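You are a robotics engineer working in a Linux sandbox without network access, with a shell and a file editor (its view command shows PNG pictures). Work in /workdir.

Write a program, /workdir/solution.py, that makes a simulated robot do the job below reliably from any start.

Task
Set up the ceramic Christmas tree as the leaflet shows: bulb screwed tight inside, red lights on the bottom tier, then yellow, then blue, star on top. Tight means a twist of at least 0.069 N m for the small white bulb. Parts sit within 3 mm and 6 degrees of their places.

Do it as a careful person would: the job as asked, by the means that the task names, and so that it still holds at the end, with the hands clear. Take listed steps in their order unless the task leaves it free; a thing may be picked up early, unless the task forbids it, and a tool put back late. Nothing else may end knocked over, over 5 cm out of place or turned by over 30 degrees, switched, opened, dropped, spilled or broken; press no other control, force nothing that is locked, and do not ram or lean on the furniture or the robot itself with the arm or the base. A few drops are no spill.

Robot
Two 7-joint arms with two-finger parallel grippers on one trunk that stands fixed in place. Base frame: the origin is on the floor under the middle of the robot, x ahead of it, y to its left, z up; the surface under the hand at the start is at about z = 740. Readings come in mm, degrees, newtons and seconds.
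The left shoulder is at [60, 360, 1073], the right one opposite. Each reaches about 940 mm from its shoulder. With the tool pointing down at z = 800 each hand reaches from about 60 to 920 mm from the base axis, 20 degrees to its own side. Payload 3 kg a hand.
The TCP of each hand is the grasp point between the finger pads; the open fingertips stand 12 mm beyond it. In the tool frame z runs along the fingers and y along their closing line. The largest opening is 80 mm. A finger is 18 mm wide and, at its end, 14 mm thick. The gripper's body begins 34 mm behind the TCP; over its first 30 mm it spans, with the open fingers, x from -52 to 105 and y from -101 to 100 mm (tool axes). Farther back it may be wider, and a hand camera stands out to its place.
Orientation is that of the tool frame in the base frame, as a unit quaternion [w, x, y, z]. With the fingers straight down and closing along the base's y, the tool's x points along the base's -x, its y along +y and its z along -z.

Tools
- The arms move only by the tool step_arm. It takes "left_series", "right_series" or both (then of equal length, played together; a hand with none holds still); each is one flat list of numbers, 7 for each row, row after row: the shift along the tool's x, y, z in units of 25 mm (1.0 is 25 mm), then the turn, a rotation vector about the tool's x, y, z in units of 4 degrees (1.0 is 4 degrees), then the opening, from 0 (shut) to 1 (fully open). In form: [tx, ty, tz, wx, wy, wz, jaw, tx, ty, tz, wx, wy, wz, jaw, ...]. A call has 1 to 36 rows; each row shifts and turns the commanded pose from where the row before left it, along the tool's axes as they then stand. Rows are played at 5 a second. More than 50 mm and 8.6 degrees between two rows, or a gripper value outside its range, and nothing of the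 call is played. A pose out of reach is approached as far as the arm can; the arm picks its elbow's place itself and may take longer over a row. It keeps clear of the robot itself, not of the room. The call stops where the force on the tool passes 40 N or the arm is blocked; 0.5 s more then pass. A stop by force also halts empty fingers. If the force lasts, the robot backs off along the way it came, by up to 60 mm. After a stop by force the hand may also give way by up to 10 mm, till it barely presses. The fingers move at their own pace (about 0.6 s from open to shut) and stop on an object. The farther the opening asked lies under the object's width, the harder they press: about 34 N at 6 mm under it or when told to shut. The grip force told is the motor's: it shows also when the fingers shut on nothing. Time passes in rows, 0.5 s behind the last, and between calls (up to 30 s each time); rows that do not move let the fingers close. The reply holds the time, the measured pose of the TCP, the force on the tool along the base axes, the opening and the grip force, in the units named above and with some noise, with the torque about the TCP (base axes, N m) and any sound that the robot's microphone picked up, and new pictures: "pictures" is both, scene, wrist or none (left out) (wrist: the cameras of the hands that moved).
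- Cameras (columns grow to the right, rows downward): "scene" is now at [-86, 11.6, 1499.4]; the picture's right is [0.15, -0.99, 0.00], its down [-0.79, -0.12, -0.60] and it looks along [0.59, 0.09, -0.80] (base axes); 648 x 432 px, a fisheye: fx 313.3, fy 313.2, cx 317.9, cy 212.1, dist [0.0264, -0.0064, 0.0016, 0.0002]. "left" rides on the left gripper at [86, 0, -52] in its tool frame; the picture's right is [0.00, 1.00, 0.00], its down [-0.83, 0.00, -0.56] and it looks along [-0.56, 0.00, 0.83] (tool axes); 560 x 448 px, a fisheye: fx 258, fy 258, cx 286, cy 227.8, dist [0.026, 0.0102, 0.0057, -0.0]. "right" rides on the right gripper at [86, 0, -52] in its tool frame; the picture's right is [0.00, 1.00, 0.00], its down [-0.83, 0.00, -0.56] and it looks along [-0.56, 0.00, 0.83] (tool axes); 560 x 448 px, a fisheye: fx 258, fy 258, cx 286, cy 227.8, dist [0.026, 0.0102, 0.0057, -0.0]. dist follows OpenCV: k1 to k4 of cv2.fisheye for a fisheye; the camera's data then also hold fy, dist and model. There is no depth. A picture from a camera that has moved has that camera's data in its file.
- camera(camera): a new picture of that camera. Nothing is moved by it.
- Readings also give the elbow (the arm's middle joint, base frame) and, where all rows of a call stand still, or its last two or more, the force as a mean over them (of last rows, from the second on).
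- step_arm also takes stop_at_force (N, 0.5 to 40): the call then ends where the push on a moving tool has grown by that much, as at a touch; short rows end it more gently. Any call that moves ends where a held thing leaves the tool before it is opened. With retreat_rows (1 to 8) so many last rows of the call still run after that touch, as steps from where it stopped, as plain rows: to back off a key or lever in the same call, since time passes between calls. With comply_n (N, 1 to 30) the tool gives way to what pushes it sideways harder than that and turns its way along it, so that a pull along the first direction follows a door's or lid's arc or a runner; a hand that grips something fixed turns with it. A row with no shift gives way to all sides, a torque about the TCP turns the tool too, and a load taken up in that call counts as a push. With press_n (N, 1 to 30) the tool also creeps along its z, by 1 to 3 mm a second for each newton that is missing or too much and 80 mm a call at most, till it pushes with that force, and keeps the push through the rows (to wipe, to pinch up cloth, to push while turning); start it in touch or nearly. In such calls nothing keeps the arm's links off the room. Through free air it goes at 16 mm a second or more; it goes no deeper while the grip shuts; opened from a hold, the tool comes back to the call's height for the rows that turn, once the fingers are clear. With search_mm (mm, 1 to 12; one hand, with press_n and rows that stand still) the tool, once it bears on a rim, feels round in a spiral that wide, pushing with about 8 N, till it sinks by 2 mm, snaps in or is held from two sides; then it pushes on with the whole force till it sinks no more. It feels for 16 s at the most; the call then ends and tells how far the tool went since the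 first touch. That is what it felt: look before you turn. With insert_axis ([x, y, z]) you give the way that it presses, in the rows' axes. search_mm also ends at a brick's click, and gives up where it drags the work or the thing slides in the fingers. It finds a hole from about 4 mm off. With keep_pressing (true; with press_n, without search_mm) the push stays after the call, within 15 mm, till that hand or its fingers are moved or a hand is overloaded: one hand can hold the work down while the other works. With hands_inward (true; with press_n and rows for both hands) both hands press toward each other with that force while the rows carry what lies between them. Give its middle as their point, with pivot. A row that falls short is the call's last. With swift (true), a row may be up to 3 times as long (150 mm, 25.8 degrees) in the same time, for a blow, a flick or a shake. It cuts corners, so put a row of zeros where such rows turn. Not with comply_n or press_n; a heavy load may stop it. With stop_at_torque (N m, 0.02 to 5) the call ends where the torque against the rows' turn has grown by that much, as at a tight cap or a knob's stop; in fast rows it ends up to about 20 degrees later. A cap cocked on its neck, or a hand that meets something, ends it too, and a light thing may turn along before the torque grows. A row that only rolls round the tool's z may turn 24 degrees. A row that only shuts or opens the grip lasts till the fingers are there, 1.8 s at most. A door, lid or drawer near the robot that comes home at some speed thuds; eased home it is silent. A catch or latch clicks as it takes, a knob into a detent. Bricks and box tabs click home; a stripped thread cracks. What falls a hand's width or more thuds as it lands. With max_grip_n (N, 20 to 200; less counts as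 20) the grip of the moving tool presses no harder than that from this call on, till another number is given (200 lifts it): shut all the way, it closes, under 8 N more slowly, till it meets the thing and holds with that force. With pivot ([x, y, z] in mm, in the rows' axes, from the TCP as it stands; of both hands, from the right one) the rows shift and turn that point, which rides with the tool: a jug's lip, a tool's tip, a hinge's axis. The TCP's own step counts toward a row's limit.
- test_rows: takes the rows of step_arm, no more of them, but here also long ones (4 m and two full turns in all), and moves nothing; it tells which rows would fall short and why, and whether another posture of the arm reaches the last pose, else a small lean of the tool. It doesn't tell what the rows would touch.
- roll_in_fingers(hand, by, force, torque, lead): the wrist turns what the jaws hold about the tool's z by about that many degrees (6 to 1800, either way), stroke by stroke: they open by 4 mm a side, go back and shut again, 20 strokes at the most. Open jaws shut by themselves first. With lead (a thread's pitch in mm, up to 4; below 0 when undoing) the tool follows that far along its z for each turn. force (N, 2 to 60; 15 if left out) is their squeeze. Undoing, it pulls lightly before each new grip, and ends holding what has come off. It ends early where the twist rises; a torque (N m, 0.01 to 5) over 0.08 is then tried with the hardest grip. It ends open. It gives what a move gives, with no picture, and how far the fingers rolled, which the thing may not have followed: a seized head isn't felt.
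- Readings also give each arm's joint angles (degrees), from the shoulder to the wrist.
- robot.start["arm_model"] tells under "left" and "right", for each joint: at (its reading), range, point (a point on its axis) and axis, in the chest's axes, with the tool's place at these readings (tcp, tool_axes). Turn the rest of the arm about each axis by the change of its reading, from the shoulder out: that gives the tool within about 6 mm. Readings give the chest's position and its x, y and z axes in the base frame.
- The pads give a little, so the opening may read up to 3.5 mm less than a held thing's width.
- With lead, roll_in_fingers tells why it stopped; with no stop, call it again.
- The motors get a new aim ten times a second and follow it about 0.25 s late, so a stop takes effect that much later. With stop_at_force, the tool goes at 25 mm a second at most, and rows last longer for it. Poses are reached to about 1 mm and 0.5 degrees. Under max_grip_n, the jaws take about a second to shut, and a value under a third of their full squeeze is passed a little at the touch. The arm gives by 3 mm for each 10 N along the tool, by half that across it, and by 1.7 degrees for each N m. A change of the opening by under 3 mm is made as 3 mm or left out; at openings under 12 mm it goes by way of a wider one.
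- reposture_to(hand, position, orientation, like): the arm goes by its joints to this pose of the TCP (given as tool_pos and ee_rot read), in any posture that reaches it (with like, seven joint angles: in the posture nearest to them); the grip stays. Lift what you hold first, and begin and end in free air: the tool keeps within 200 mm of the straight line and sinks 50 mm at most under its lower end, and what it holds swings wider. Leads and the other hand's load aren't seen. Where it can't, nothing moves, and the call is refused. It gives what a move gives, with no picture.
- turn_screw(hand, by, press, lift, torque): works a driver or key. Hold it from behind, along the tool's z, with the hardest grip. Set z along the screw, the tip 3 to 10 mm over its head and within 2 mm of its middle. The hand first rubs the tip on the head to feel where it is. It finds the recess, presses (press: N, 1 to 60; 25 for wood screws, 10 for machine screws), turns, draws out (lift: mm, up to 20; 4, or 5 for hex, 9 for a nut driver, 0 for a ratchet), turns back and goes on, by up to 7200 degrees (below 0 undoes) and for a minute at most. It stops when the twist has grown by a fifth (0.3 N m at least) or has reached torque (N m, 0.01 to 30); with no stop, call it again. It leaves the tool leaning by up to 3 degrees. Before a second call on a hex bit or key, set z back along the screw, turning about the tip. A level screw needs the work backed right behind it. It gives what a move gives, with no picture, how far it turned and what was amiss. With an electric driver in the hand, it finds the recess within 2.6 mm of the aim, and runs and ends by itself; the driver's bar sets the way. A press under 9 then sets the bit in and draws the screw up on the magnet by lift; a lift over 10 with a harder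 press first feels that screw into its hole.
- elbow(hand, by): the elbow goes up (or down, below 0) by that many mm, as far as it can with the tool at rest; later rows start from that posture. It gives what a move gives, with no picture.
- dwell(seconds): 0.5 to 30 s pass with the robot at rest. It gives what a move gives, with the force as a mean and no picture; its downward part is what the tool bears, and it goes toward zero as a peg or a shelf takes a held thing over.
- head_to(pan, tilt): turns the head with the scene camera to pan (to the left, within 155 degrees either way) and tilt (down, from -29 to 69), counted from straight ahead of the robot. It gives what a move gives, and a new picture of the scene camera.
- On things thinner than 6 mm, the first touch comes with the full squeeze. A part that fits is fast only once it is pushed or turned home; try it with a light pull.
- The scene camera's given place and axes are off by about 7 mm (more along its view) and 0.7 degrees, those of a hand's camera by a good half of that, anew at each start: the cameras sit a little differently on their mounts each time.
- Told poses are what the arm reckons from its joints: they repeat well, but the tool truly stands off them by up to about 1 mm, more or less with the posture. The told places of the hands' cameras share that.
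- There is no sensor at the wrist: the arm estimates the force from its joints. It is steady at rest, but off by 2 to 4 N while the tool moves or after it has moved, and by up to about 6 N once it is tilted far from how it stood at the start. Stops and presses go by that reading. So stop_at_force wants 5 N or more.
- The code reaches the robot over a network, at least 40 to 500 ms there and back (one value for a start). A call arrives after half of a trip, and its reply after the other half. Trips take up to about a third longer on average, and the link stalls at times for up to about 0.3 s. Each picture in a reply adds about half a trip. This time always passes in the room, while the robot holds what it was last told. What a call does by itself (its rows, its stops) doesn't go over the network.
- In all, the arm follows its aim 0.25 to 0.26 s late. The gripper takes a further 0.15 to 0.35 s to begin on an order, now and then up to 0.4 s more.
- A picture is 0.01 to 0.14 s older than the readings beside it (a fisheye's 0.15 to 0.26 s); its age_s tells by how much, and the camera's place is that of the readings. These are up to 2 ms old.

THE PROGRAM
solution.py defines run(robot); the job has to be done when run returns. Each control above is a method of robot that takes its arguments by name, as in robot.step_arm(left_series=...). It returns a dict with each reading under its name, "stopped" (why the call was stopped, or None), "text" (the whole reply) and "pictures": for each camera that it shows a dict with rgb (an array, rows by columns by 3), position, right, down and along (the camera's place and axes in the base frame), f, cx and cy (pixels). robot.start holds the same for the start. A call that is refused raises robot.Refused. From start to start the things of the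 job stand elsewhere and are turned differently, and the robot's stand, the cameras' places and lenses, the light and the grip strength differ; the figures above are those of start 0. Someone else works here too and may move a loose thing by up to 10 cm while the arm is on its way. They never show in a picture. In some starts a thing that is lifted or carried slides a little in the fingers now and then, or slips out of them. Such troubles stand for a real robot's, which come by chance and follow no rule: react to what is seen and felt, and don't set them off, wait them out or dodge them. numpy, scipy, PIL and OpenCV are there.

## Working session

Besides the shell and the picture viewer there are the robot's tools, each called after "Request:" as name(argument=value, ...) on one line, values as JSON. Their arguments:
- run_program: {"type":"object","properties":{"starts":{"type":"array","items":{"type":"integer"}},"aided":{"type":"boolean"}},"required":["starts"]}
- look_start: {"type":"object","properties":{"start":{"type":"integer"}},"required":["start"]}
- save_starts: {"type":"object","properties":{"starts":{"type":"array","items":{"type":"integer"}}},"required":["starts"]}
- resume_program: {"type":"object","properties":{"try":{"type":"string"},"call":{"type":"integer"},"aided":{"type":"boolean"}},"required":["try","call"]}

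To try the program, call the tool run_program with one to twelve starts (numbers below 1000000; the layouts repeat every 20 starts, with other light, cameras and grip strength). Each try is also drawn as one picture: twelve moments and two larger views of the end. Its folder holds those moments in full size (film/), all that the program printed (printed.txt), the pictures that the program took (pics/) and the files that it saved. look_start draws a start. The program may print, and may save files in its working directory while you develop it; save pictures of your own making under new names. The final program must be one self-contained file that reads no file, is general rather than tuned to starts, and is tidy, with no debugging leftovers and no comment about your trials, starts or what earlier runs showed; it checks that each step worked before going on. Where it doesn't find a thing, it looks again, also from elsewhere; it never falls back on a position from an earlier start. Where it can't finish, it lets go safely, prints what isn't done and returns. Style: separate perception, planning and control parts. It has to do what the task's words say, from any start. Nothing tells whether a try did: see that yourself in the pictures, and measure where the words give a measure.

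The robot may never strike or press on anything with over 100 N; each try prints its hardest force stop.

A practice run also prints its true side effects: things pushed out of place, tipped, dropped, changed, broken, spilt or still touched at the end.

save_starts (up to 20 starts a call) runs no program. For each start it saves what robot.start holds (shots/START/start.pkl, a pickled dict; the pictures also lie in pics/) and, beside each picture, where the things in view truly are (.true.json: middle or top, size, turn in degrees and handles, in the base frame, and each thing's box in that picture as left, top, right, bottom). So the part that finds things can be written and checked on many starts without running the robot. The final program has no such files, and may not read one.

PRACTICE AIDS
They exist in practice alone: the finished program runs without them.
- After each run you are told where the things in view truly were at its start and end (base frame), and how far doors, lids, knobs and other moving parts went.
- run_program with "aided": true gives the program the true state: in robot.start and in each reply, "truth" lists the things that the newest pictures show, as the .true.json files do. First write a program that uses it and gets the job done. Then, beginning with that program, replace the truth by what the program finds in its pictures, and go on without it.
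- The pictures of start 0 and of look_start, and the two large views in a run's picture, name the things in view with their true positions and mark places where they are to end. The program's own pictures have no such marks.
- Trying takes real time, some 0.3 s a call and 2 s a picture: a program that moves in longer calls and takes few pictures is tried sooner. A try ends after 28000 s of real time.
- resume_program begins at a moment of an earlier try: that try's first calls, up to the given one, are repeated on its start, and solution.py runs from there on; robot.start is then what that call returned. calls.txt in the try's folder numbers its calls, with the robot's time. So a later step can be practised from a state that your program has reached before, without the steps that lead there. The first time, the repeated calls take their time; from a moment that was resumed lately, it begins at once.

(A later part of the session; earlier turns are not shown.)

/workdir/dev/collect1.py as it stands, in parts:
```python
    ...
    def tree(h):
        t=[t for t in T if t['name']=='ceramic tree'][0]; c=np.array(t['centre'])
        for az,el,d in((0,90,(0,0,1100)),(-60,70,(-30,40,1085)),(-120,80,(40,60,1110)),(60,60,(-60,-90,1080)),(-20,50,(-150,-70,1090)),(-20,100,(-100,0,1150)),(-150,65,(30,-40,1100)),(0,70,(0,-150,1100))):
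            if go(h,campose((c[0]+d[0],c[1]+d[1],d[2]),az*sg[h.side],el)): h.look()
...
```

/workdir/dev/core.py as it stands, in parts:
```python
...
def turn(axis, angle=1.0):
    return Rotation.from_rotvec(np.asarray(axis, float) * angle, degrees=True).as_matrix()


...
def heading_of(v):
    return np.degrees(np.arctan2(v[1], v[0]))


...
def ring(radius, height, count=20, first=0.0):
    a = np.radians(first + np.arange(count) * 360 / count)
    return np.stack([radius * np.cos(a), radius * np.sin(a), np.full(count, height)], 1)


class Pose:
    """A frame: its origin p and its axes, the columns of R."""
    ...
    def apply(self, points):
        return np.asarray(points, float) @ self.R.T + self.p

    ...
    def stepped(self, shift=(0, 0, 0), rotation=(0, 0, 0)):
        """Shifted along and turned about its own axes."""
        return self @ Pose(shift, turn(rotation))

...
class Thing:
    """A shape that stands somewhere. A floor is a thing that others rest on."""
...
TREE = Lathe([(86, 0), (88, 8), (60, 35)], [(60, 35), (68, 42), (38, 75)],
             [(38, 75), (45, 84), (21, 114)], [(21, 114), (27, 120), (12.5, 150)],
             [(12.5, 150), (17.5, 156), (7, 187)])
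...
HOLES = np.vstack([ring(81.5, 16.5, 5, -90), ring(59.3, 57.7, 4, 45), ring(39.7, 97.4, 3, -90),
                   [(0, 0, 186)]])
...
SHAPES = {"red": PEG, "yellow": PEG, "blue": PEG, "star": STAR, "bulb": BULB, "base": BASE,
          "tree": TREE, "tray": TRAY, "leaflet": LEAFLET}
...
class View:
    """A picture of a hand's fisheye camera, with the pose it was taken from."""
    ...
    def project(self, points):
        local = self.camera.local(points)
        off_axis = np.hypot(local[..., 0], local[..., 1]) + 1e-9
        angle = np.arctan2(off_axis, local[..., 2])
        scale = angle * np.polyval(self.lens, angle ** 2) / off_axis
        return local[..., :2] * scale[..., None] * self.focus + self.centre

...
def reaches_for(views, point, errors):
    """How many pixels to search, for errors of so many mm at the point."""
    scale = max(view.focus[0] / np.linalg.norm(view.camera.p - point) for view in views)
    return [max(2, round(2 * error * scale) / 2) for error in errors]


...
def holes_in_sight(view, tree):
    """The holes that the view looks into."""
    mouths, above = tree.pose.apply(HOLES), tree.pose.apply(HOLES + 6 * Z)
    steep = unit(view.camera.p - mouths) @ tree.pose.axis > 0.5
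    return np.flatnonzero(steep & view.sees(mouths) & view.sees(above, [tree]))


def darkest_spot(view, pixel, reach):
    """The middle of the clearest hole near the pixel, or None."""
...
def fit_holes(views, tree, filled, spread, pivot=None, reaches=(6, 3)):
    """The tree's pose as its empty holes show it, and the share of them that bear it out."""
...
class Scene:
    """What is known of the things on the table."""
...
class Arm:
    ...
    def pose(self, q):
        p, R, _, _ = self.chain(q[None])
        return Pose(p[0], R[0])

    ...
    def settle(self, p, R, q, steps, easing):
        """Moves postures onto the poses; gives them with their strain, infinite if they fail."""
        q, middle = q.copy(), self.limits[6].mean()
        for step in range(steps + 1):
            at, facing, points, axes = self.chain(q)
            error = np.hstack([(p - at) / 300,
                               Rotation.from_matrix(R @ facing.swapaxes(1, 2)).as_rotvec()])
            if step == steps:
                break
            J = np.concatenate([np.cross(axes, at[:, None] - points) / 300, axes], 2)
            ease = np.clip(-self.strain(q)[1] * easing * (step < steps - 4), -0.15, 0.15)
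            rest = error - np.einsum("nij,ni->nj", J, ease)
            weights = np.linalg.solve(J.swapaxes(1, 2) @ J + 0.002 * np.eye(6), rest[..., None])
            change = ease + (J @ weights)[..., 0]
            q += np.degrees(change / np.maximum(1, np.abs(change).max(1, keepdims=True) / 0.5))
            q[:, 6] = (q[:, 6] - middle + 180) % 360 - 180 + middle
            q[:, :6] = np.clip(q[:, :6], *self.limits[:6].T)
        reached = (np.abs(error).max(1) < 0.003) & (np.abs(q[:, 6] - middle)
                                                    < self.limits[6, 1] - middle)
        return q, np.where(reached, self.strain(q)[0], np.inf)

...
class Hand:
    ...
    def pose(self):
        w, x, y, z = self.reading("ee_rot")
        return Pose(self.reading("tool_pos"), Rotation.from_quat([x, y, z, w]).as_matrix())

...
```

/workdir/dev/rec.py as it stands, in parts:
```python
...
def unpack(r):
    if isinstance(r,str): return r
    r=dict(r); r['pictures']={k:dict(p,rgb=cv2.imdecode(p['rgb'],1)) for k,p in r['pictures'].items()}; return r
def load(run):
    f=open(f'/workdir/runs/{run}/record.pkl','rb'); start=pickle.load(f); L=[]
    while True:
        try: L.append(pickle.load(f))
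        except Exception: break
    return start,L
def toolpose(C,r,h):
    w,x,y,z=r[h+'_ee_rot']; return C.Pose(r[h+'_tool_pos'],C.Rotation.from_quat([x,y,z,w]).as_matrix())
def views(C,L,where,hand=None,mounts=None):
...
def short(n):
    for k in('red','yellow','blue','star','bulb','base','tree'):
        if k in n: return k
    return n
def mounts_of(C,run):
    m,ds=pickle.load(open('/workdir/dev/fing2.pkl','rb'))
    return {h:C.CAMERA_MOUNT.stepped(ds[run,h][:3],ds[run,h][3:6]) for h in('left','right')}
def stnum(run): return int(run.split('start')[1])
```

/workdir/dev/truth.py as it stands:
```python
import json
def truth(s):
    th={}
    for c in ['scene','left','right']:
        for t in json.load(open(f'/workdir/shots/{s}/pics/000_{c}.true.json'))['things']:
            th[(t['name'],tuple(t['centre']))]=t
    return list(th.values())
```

View /workdir/runs/017_start21/film.png

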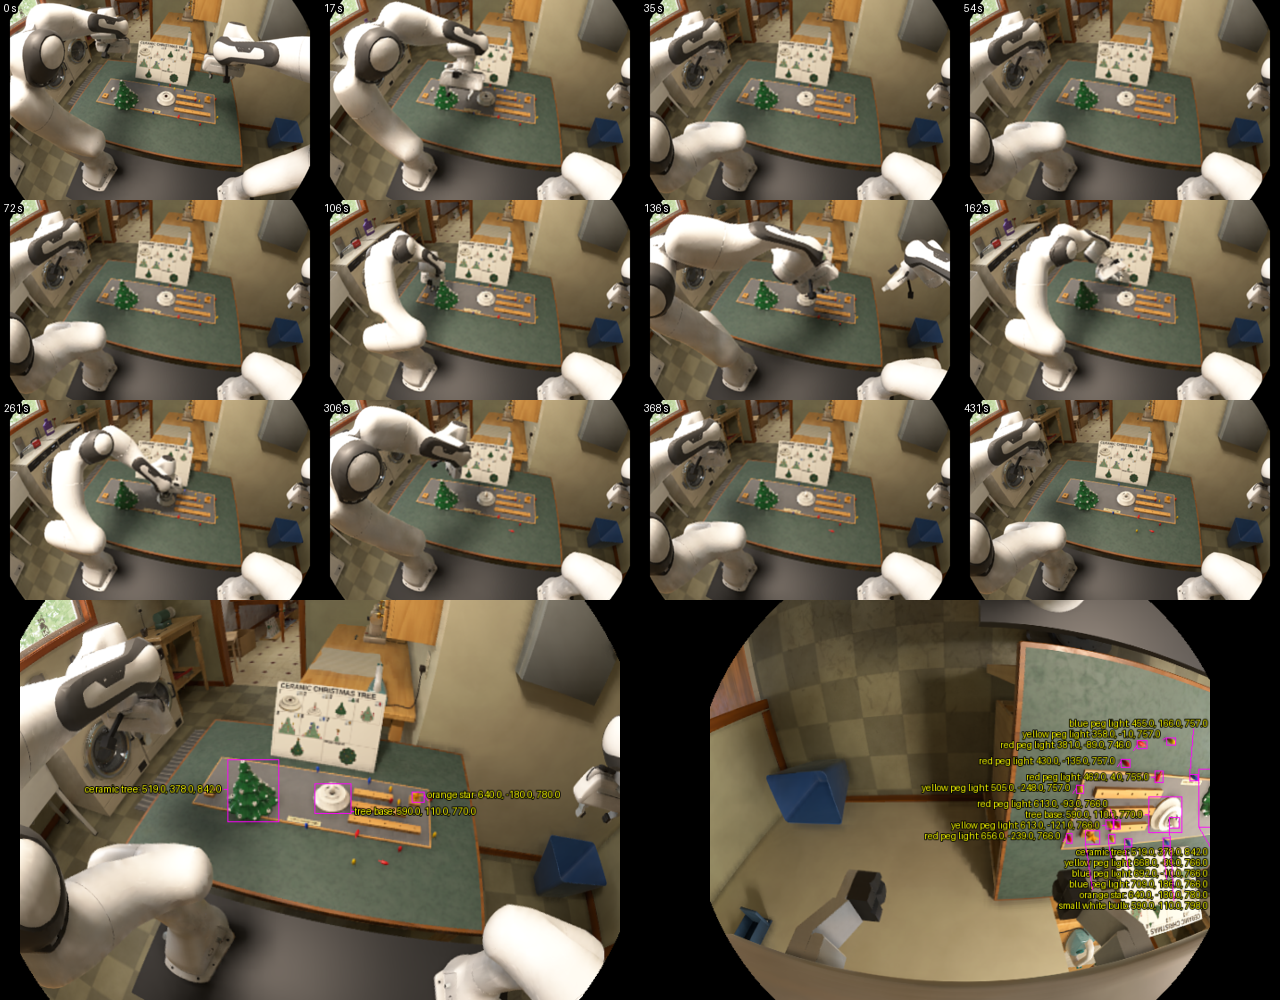

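```bash
cd /workdir/dev; cat >> rec.py <<'EOF'
def states(run): return [json.loads(l) for l in open(f'/workdir/runs/{run}/states.jsonl')]
def state_mounts(C,run): return {h:C.Pose(*e['mount']) for h,e in states(run)[0][1]['hands'].items()}
def scene_of(C,d):
    s=C.Scene.__new__(C.Scene)
    for n in ("tray","leaflet","tree","base"): setattr(s,n,C.Thing(n,C.SHAPES[n],C.Pose(*d[n])))
    s.tray.floor=True
    s.table=C.Thing("table",C.TABLE,s.tray.pose.stepped(-C.TRAY_HEIGHT*C.Z),floor=True)
    s.racks=[C.Thing("rack",r,s.tray.pose) for r in C.RACKS]
    s.loose=[C.Thing(n,C.SHAPES[n],C.Pose(*p)) for n,p in d["loose"]]
    s.filled,s.bulb_in,s.held=set(d["filled"]),d["bulb_in"],d["held"]
    return s
def at(C,run,calls,L=None,n0=0):
    L=L or load(run)[1]; ms=state_mounts(C,run); out=[]
    for c in calls:
        r=unpack(L[c-1-n0][2])
        for h,p in r['pictures'].items():
            v=C.View(p,toolpose(C,r,h),ms[h],r[h+'_grip_width']); v.side=h; v.call=c; v.reply=r; out.append(v)
    return out
def scene_at(C,run,n): return scene_of(C,[d for k,d in states(run) if k<=n][-1])
def tr(v,key): return [t for t in v.reply['truth'] if key in t['name']]
EOF
cat > e1.py <<'EOF'
from shp0 import *
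I=[]
for run,calls in (('017_start20',(106,107)),('017_start21',(166,167))):
    S=scene_at(C,run,calls[0]); V=at(C,run,calls)
    p2,q=fit_holes(V,S.tree,set(),(3,3,2,.5,.5,1.5),reaches=reaches_for(V,S.tree.middle,(5,2)))
    print(S.tree.pose.p,p2.p,q,tr(V[0],'ceramic'))
    for v in V:
        k=2.2;c=v.project(S.tree.middle); A=np.array([[k,0,400-k*c[0]],[0,k,400-k*c[1]]]); im=cv2.warpAffine(v.rgb,A,(800,800),flags=cv2.INTER_CUBIC)
        for P,col in ((S.tree.pose,(255,0,255)),(p2,(255,255,0))):
            for u in v.project(P.apply(HOLES))@A[:,:2].T+A[:,2]: cv2.circle(im,tuple(np.int32(np.round(u))),2,col,-1)
        I.append(im[::-1,::-1])
cv2.imwrite('a.png',np.vstack([np.hstack(I[:2]),np.hstack(I[2:])])[...,::-1])
st,L=load('017_start21')
for k in (169,170,171,172): print(k,L[k-1][0],L[k-1][2]['text'][:900],'\n')
EOF
python3 e1.py
```

```text
[492.11138517 220.76035542 749.11952499] [492.38384097 222.57540134 752.16457959] 0.8181818181818182 [{'name': 'ceramic tree', 'centre': [494.0, 219.0, 842.0], 'size': [173.0, 176.0, 187.0], 'yaw': 27.0, 'tilt': 0, 'foot_top_z': [749.0, 936.0]}]
[520.01401896 379.31041882 748.61963423] [519.27224775 380.23505327 752.06541049] 0.95 [{'name': 'ceramic tree', 'centre': [519.0, 379.0, 842.0], 'size': [173.0, 176.0, 187.0], 'yaw': -101.0, 'tilt': 0, 'foot_top_z': [749.0, 936.0]}]
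169 step_arm time: 422.1
left_tool_pos: [518.6, 381.1, 908.6]
left_ee_rot: [0.0, 0.347, 0.938, -0.005]
left_contact_force: [-0.4, -0.3, -0.1]
left_ft_torque: [-0.11, 0.04, 0.1]
left_grip_width: 48.0
left_finger_force: 0.1
left_joint angles: [-0.1, 1.0, -2.6, 144.8, 0.9, 34.4, -44.1]
left_elbow: [148.0, 364.0, 1387.0]
right_tool_pos: [329.7, -519.9, 1149.6]
right_ee_rot: [0.0, -0.001, 1.0, 0.001]
right_contact_force: [1.1, 0.3, -0.1]
right_ft_torque: [0.08, -0.08, 0.06]
right_grip_width: 79.8
right_finger_force: 0.0
right_joint angles: [-17.0, -46.2, -10.5, 146.9, -7.6, 79.0, -22.9]
right_elbow: [-108.9, -324.2, 1350.0]
left joints allow a turn about the tool's z of: [160.0, -160.0]
chest position: [0.2, -0.1, 1072.9]
chest axes: [[1.0, 0.0, 0.0], [0.0, 1.0, 0.0], [0.0, 0.0, 1.0]]
head pan, tilt: [13.1, 48.1] 

170 step_arm time: 423.9
left_tool_pos: [518.5, 381.1, 908.7]
left_ee_rot: [0.0, 0.348, 0.938, -0.004]
left_contact_force: [0.0, -1.0, 0.0]
left_mean force: [-0.3, -0.24, 0.39]
left_ft_torque: [-0.09, -0.07, -0.03]
left_grip_width: 34.8
left_finger_force: 33.2
left_joint angles: [-0.1, 1.0, -2.6, 144.9, 0.8, 34.2, -44.0]
left_elbow: [147.9, 364.0, 1387.9]
right_tool_pos: [329.7, -519.9, 1149.6]
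right_ee_rot: [0.0, -0.001, 1.0, 0.001]
right_contact_force: [1.2, 0.4, -0.1]
right_mean force: [1.12, 0.38, -0.1]
right_ft_torque: [0.07, -0.05, 0.06]
right_grip_width: 79.8
right_finger_force: 0.1
right_joint angles: [-17.0, -46.2, -10.5, 146.9, -7.6, 79.0, -22.9]
right_elbow: [-108.9, -324.2, 1350.0]
left joints allow a turn about the tool's z of: [160.0, -160.0]
chest position: [0.2, -0.1, 1072.9]
chest axes: [[1.0, 0.0, 0.0], [0.0, 1.0, 0.0], [0.0, 0.0, 1.0]]
head pan, tilt: [13.1, 48.1] 

171 step_arm time: 426.4
left_tool_pos: [519.1, 381.1, 976.9]
left_ee_rot: [0.002, 0.347, 0.938, -0.003]
left_contact_force: [-1.0, 0.2, -1.9]
left_ft_torque: [-0.1, -0.02, 0.08]
left_grip_width: 14.4
left_finger_force: 0.0
left_joint angles: [-0.1, -7.4, -2.6, 142.3, 0.1, 45.0, -43.4]
left_elbow: [101.1, 363.9, 1397.0]
right_tool_pos: [329.9, -519.8, 1149.6]
right_ee_rot: [0.0, -0.001, 1.0, 0.001]
right_contact_force: [1.4, 0.7, 0.0]
right_ft_torque: [-0.01, 0.06, 0.02]
right_grip_width: 79.8
right_finger_force: 0.0
right_joint angles: [-17.0, -46.2, -10.5, 146.9, -7.6, 79.0, -22.9]
right_elbow: [-108.9, -324.2, 1350.0]
left joints allow a turn about the tool's z of: [170.0, -160.0]
chest position: [0.3, -0.0, 1072.9]
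chest axes: [[1.0, 0.0, -0.0001], [0.0, 1.0, -0.0001], [0.0001, 0.0001, 1.0]]
head pan, tilt: [13.1, 48.1]
stopped in row 9 (left hand): the held thing left the tool; the commanded pos 

172 step_arm time: 428.6
left_tool_pos: [518.6, 381.1, 1032.0]
left_ee_rot: [-0.001, 0.347, 0.938, 0.0]
left_contact_force: [-0.5, -0.1, -0.9]
left_ft_torque: [-0.01, 0.01, -0.11]
left_grip_width: 0.0
left_finger_force: 26.2
left_joint angles: [-0.2, -12.4, -2.4, 138.6, -0.7, 53.8, -42.7]
left_elbow: [72.0, 363.0, 1398.9]
right_tool_pos: [329.8, -519.9, 1149.6]
right_ee_rot: [0.0, -0.001, 1.0, 0.001]
right_contact_force: [1.5, 0.7, -0.1]
right_ft_torque: [-0.01, 0.11, -0.05]
right_grip_width: 79.8
right_finger_force: 0.2
right_joint angles: [-17.0, -46.2, -10.5, 146.9, -7.6, 79.0, -22.9]
right_elbow: [-108.9, -324.2, 1350.0]
left joints allow a turn about the tool's z of: [170.0, -160.0]
chest position: [0.2, -0.1, 1072.9]
chest axes: [[1.0, 0.0, 0.0], [0.0, 1.0, 0.0], [0.0, 0.0, 1.0]]
head pan, tilt: [13.1, 48.1] 
```

View /workdir/dev/a.png

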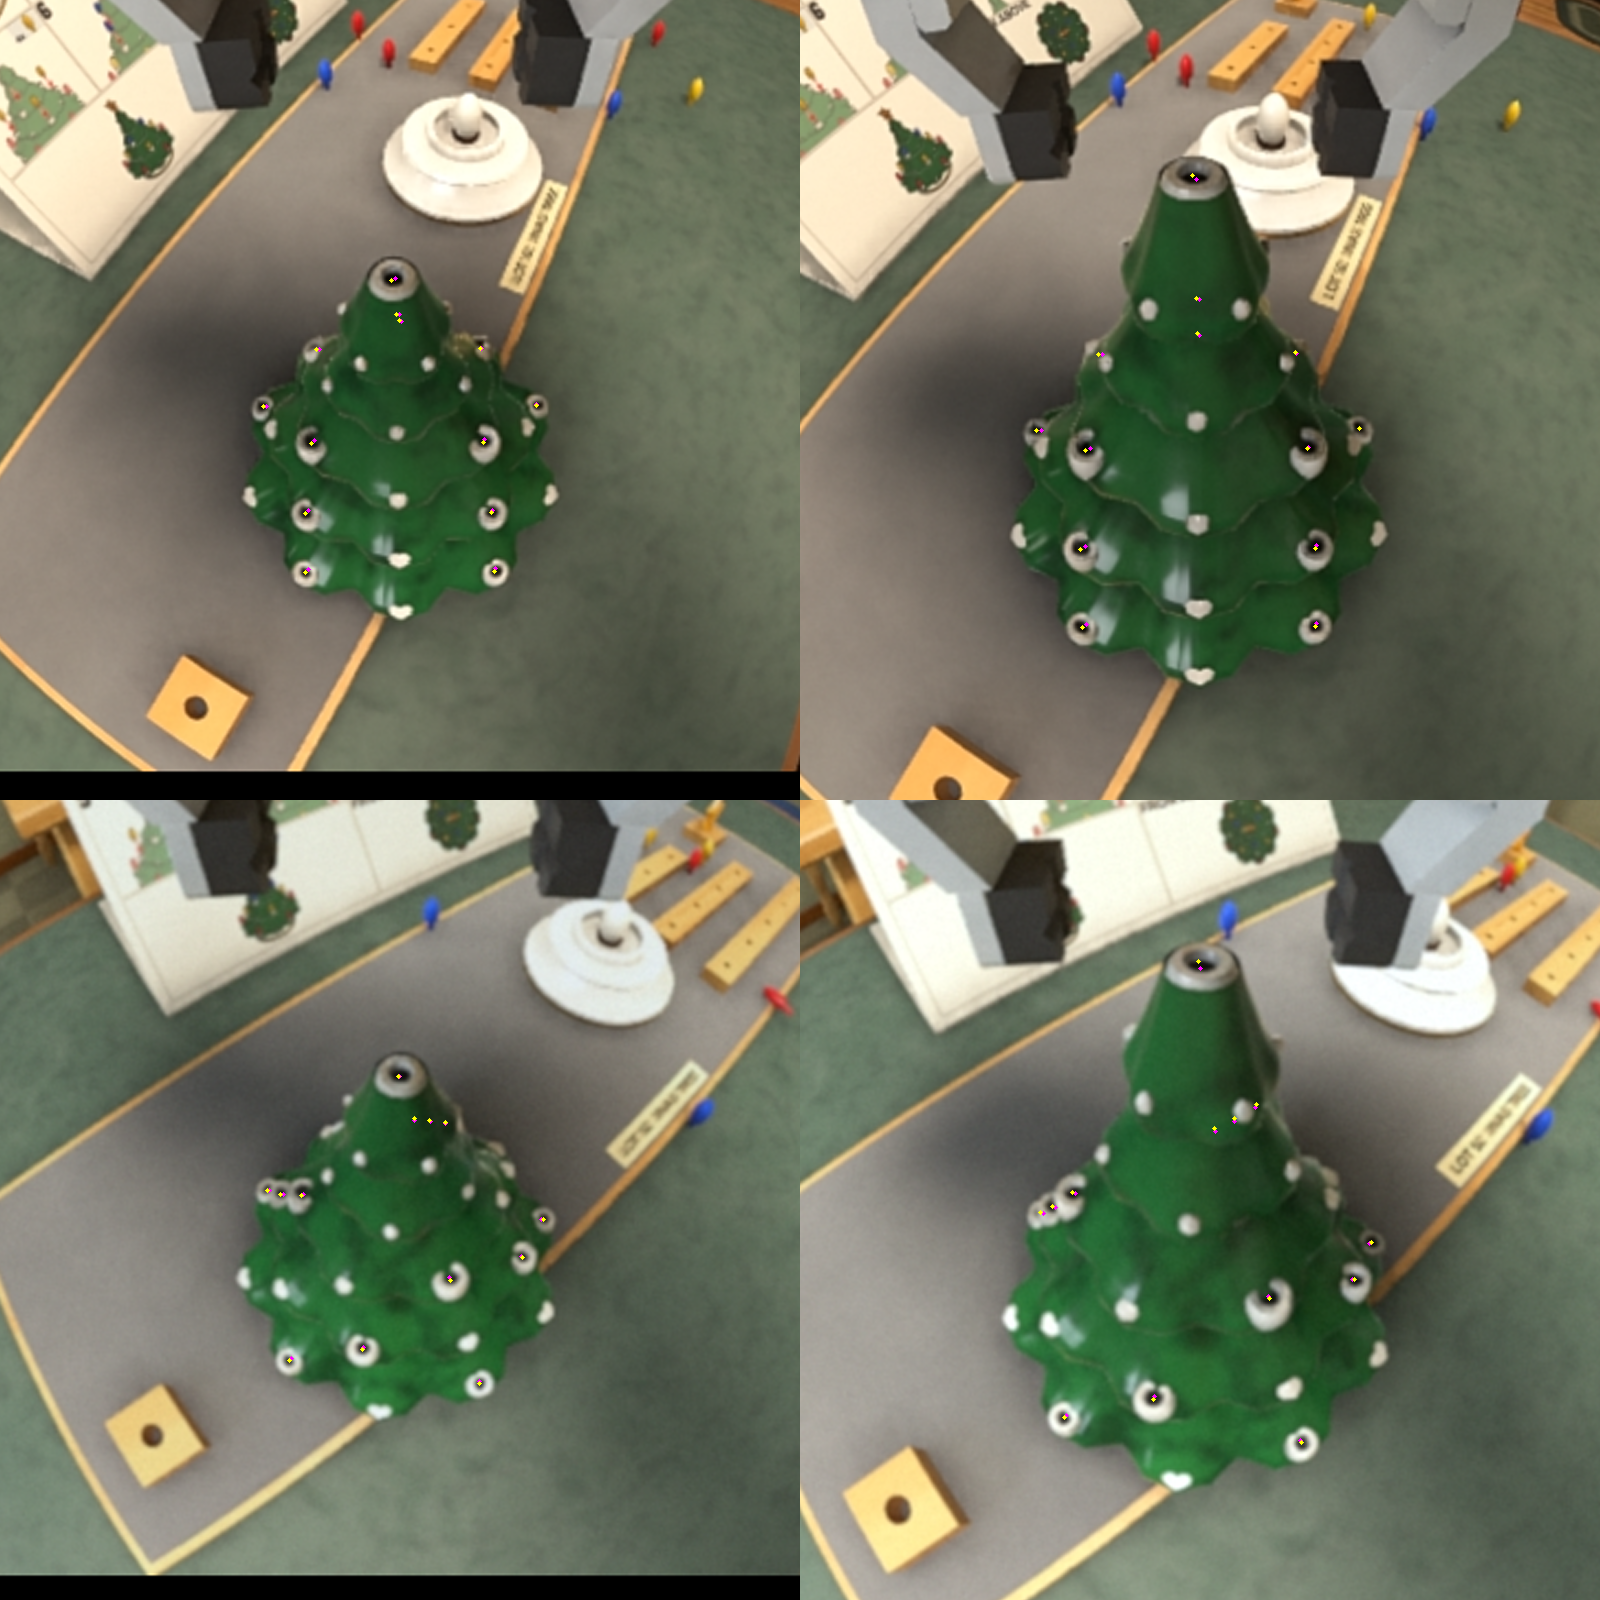

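```bash
cd /workdir/dev; cat > hb0.py <<'EOF'
from shp0 import *
from scipy.optimize import least_squares
D=[]
def add(tag,V,tree,z,close):
    tree=Thing('tree',TREE,tree)
    for v in V:
        p,q=fit_holes([v],tree,set(),(3,3,2,.5,.5,1.5))
        for k in holes_in_sight(v,tree):
            u=darkest_spot(v,v.project(p.apply(HOLES[k])),2.5)
            if u is not None: D.append(dict(tag=tag,z=z,k=k,u=u,cam=(v.camera.p,v.camera.R),f=v.focus,c=v.centre,lens=v.lens,close=close,p0=(tree.pose.p,tree.pose.R),side=v.side,vid=id(v)))
    keep.append(V)
keep=[]
for run in RUNS:
    st,L=load(run); V=views(C,L,'survey',None,mounts_of(C,run))
    T=truth(stnum(run)%20); t=[t for t in T if short(t['name'])=='tree'][0]
    tree=Thing('tree',TREE,Pose((*t['centre'][:2],749),turn(Z,t['yaw'])))
    tree.pose,q=fit_holes(V,tree,set(),(3,3,.01,.01,.01,2)); add(run,V,tree.pose,749,0)
    for v in V: v.maps={}
for run,calls in (('017_start20',(106,107,135,136)),('017_start21',(166,167))):
    S=scene_at(C,run,calls[0]); st,L=load(run)
    add(run,views(C,L[:45],'survey',None,state_mounts(C,run)),S.tree.pose,749,0)
    add(run,at(C,run,calls[:2]),S.tree.pose,749,1)
pickle.dump(D,open('hb0.pkl','wb')); print(len(D))
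st,L=load('017_start20')
for k in (110,111,112,113,115): print(k,L[k-1][2].get('left_mean force'),L[k-1][2]['left_contact_force'],L[k-1][2]['left_grip_width'],L[k-1][2]['left_finger_force'])
EOF
python3 hb0.py; cat > hb1.py <<'EOF'
from shp0 import *
from scipy.optimize import least_squares
D=pickle.load(open('hb0.pkl','rb')); tags=sorted({d['tag'] for d in D})
ti=np.array([tags.index(d['tag']) for d in D]); K=np.array([d['k'] for d in D]); U=np.array([d['u'] for d in D])
CP=np.array([d['cam'][0] for d in D]); CR=np.array([d['cam'][1] for d in D]); F=np.array([d['f'] for d in D]); CC=np.array([d['c'] for d in D]); LE=np.array([d['lens'] for d in D]); close=np.array([d['close'] for d in D])
P0=np.array([[d for d in D if d['tag']==t][0]['p0'][0] for t in tags]); Y0=np.array([heading_of([d for d in D if d['tag']==t][0]['p0'][1][:,0]) for t in tags])
cams=sorted({(d['tag'],d['side']) for d in D}); ci=np.array([cams.index((d['tag'],d['side'])) for d in D])
def proj(P,dc):
    l=np.einsum('nij,ni->nj',CR,P-CP)-dc[ci,:3]; l=l-np.cross(np.radians(dc[ci,3:]),l); r=np.hypot(l[:,0],l[:,1]); a=np.arctan2(r,l[:,2]); s=a*sum(LE[:,i]*a**(2*(4-i)) for i in range(5))/r
    return l[:,:2]*s[:,None]*F+CC
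def holes(h): return np.vstack([ring(h[0],h[1],5,-90),ring(h[2],h[3],4,45),ring(h[4],h[5],3,-90),[(0,0,h[6])]])
def res(x,free):
    H=holes(x[:7]); t=x[8:8+3*len(tags)].reshape(-1,3); dc=x[8+3*len(tags):].reshape(-1,6)*free
    a=np.radians(Y0+t[:,2])[ti]; h=H[K]; P=np.stack([h[:,0]*np.cos(a)-h[:,1]*np.sin(a)+(P0[:,0]+t[:,0])[ti],h[:,0]*np.sin(a)+h[:,1]*np.cos(a)+(P0[:,1]+t[:,1])[ti],h[:,2]+749],1)
    return np.r_[(proj(P,dc)-U).ravel()/0.35,(x[8+3*len(tags):].reshape(-1,6)/[.4,.4,.7,.15,.15,.15]).ravel(),x[7]]
for free in (0,1):
    x0=np.r_[81.5,16.5,59.3,57.7,39.7,97.4,186,0,np.zeros(3*len(tags)+6*len(cams))]
    r=least_squares(res,x0,args=(free,),loss='soft_l1'); e=res(r.x,free)[:2*len(D)].reshape(-1,2)*.35
    print(r.x[:7].round(2),'rms',np.sqrt((e**2).mean()).round(2),'close',np.sqrt((e[close==1]**2).mean()).round(2))
    for k in range(13): print(k,(K==k).sum(),e[K==k].mean(0).round(2),e[K==k].std(0).round(2),end=' | ')
    print()
dc=r.x[8+3*len(tags):].reshape(-1,6); print(dc.mean(0).round(2),dc.std(0).round(2))
for c,d in zip(cams,dc):
    if c[0][:3]=='017': print(c,d.round(2))
EOF
python3 hb1.py
```

```text
585
110 [-0.23, 0.8, 0.3] [-0.9, 0.3, 0.2] 35.1 40.1
111 None [-0.6, 2.0, -6.6] 35.0 39.9
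112 None [1.1, 1.6, -6.3] 35.0 39.9
113 [0.91, 1.43, -6.57] [0.9, 1.2, -6.4] 35.0 39.8
115 None [1.3, 1.0, -2.8] 35.0 39.8
[ 83.35  15.16  60.41  57.07  40.6   97.36 186.45] rms 0.94 close 0.54
0 41 [-0.28  0.12] [1.43 0.95] | 1 44 [-0.06  0.07] [0.98 0.48] | 2 38 [-0.09 -0.29] [0.92 1.42] | 3 50 [-0.3   0.13] [1.33 0.97] | 4 51 [-0.12  0.04] [1.11 1.  ] | 5 42 [0.14 0.12] [0.71 0.88] | 6 49 [0.06 0.03] [1.04 1.06] | 7 44 [0.05 0.01] [0.51 0.44] | 8 46 [-0.2   0.12] [1.02 0.66] | 9 42 [-0.25  0.06] [0.91 0.6 ] | 10 41 [-0.06 -0.06] [0.67 0.95] | 11 49 [0.01 0.  ] [1.18 0.84] | 12 48 [-0.29 -0.08] [0.53 0.4 ] | 
[ 83.29  15.36  60.37  57.29  40.59  97.41 186.51] rms 0.86 close 0.4
0 41 [-0.23  0.08] [1.3  0.95] | 1 44 [-0.02  0.04] [0.91 0.33] | 2 38 [-0.06 -0.38] [0.84 1.41] | 3 50 [-0.21  0.06] [0.93 0.95] | 4 51 [-0.11  0.11] [0.92 0.69] | 5 42 [0.17 0.1 ] [0.71 0.88] | 6 49 [0.05 0.06] [1.06 1.09] | 7 44 [-0.   -0.03] [0.46 0.41] | 8 46 [-0.16  0.08] [0.8  0.54] | 9 42 [-0.23  0.05] [0.81 0.51] | 10 41 [ 0.07 -0.07] [0.57 0.91] | 11 49 [0.02 0.04] [1.2  0.97] | 12 48 [-0.23 -0.03] [0.41 0.36] | 
[-0.01  0.01  0.12 -0.   -0.08 -0.01] [0.19 0.07 0.44 0.18 0.2  0.13]
('017_start20', 'left') [-0.2   0.07  0.18 -0.12  0.03  0.02]
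('017_start20', 'right') [-0.09  0.05  0.03  0.05 -0.1   0.44]
('017_start21', 'left') [ 0.    0.    0.03 -0.04  0.02  0.07]
('017_start21', 'right') [-0.06  0.05  0.25 -0.04 -0.28  0.07]
```

```bash
cd /workdir/dev; ls ../runs/01[0-3]_start0 ../runs/009_start0| head -60; grep -n "81\.\|83\.\|59\.3\|39\.7" *.py | grep -v "^core\|^hb" | head -20; cat truth.py
```

```text
../runs/009_start0:
calls.txt
film
film.png
pics
printed.txt
shots.pkl
solution.py

../runs/010_start0:
calls.txt
film
film.png
pics
printed.txt
shots.pkl
solution.py

../runs/011_start0:
calls.txt
film
film.png
pics
printed.txt
shots.pkl
solution.py

../runs/012_start0:
calls.txt
film
film.png
pics
printed.txt
solution.py

../runs/013_start0:
calls.txt
film
film.png
pics
printed.txt
shots.pkl
solution.py
ba1.py:24:    for r,z,a0,n in((81.5,16.5,-90,5),(59.3,57.7,45,4),(39.7,97.4,-90,3)):
ba2.py:24:    for r,z,a0,n in((81.5,16.5,-90,5),(59.3,57.7,45,4),(39.7,97.4,-90,3)):
shp2.py:14:V=old('013_start0',0,'star'); pose,q=identify(V,'star',np.array((640,-330,783.)),[]); print(pose.p,pose.R.round(2),q); I+=V[:2]; TT+=[Thing('star',STAR,pose)]*2
import json
def truth(s):
    th={}
    for c in ['scene','left','right']:
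        for t in json.load(open(f'/workdir/shots/{s}/pics/000_{c}.true.json'))['things']:
            th[(t['name'],tuple(t['centre']))]=t
    return list(th.values())
```

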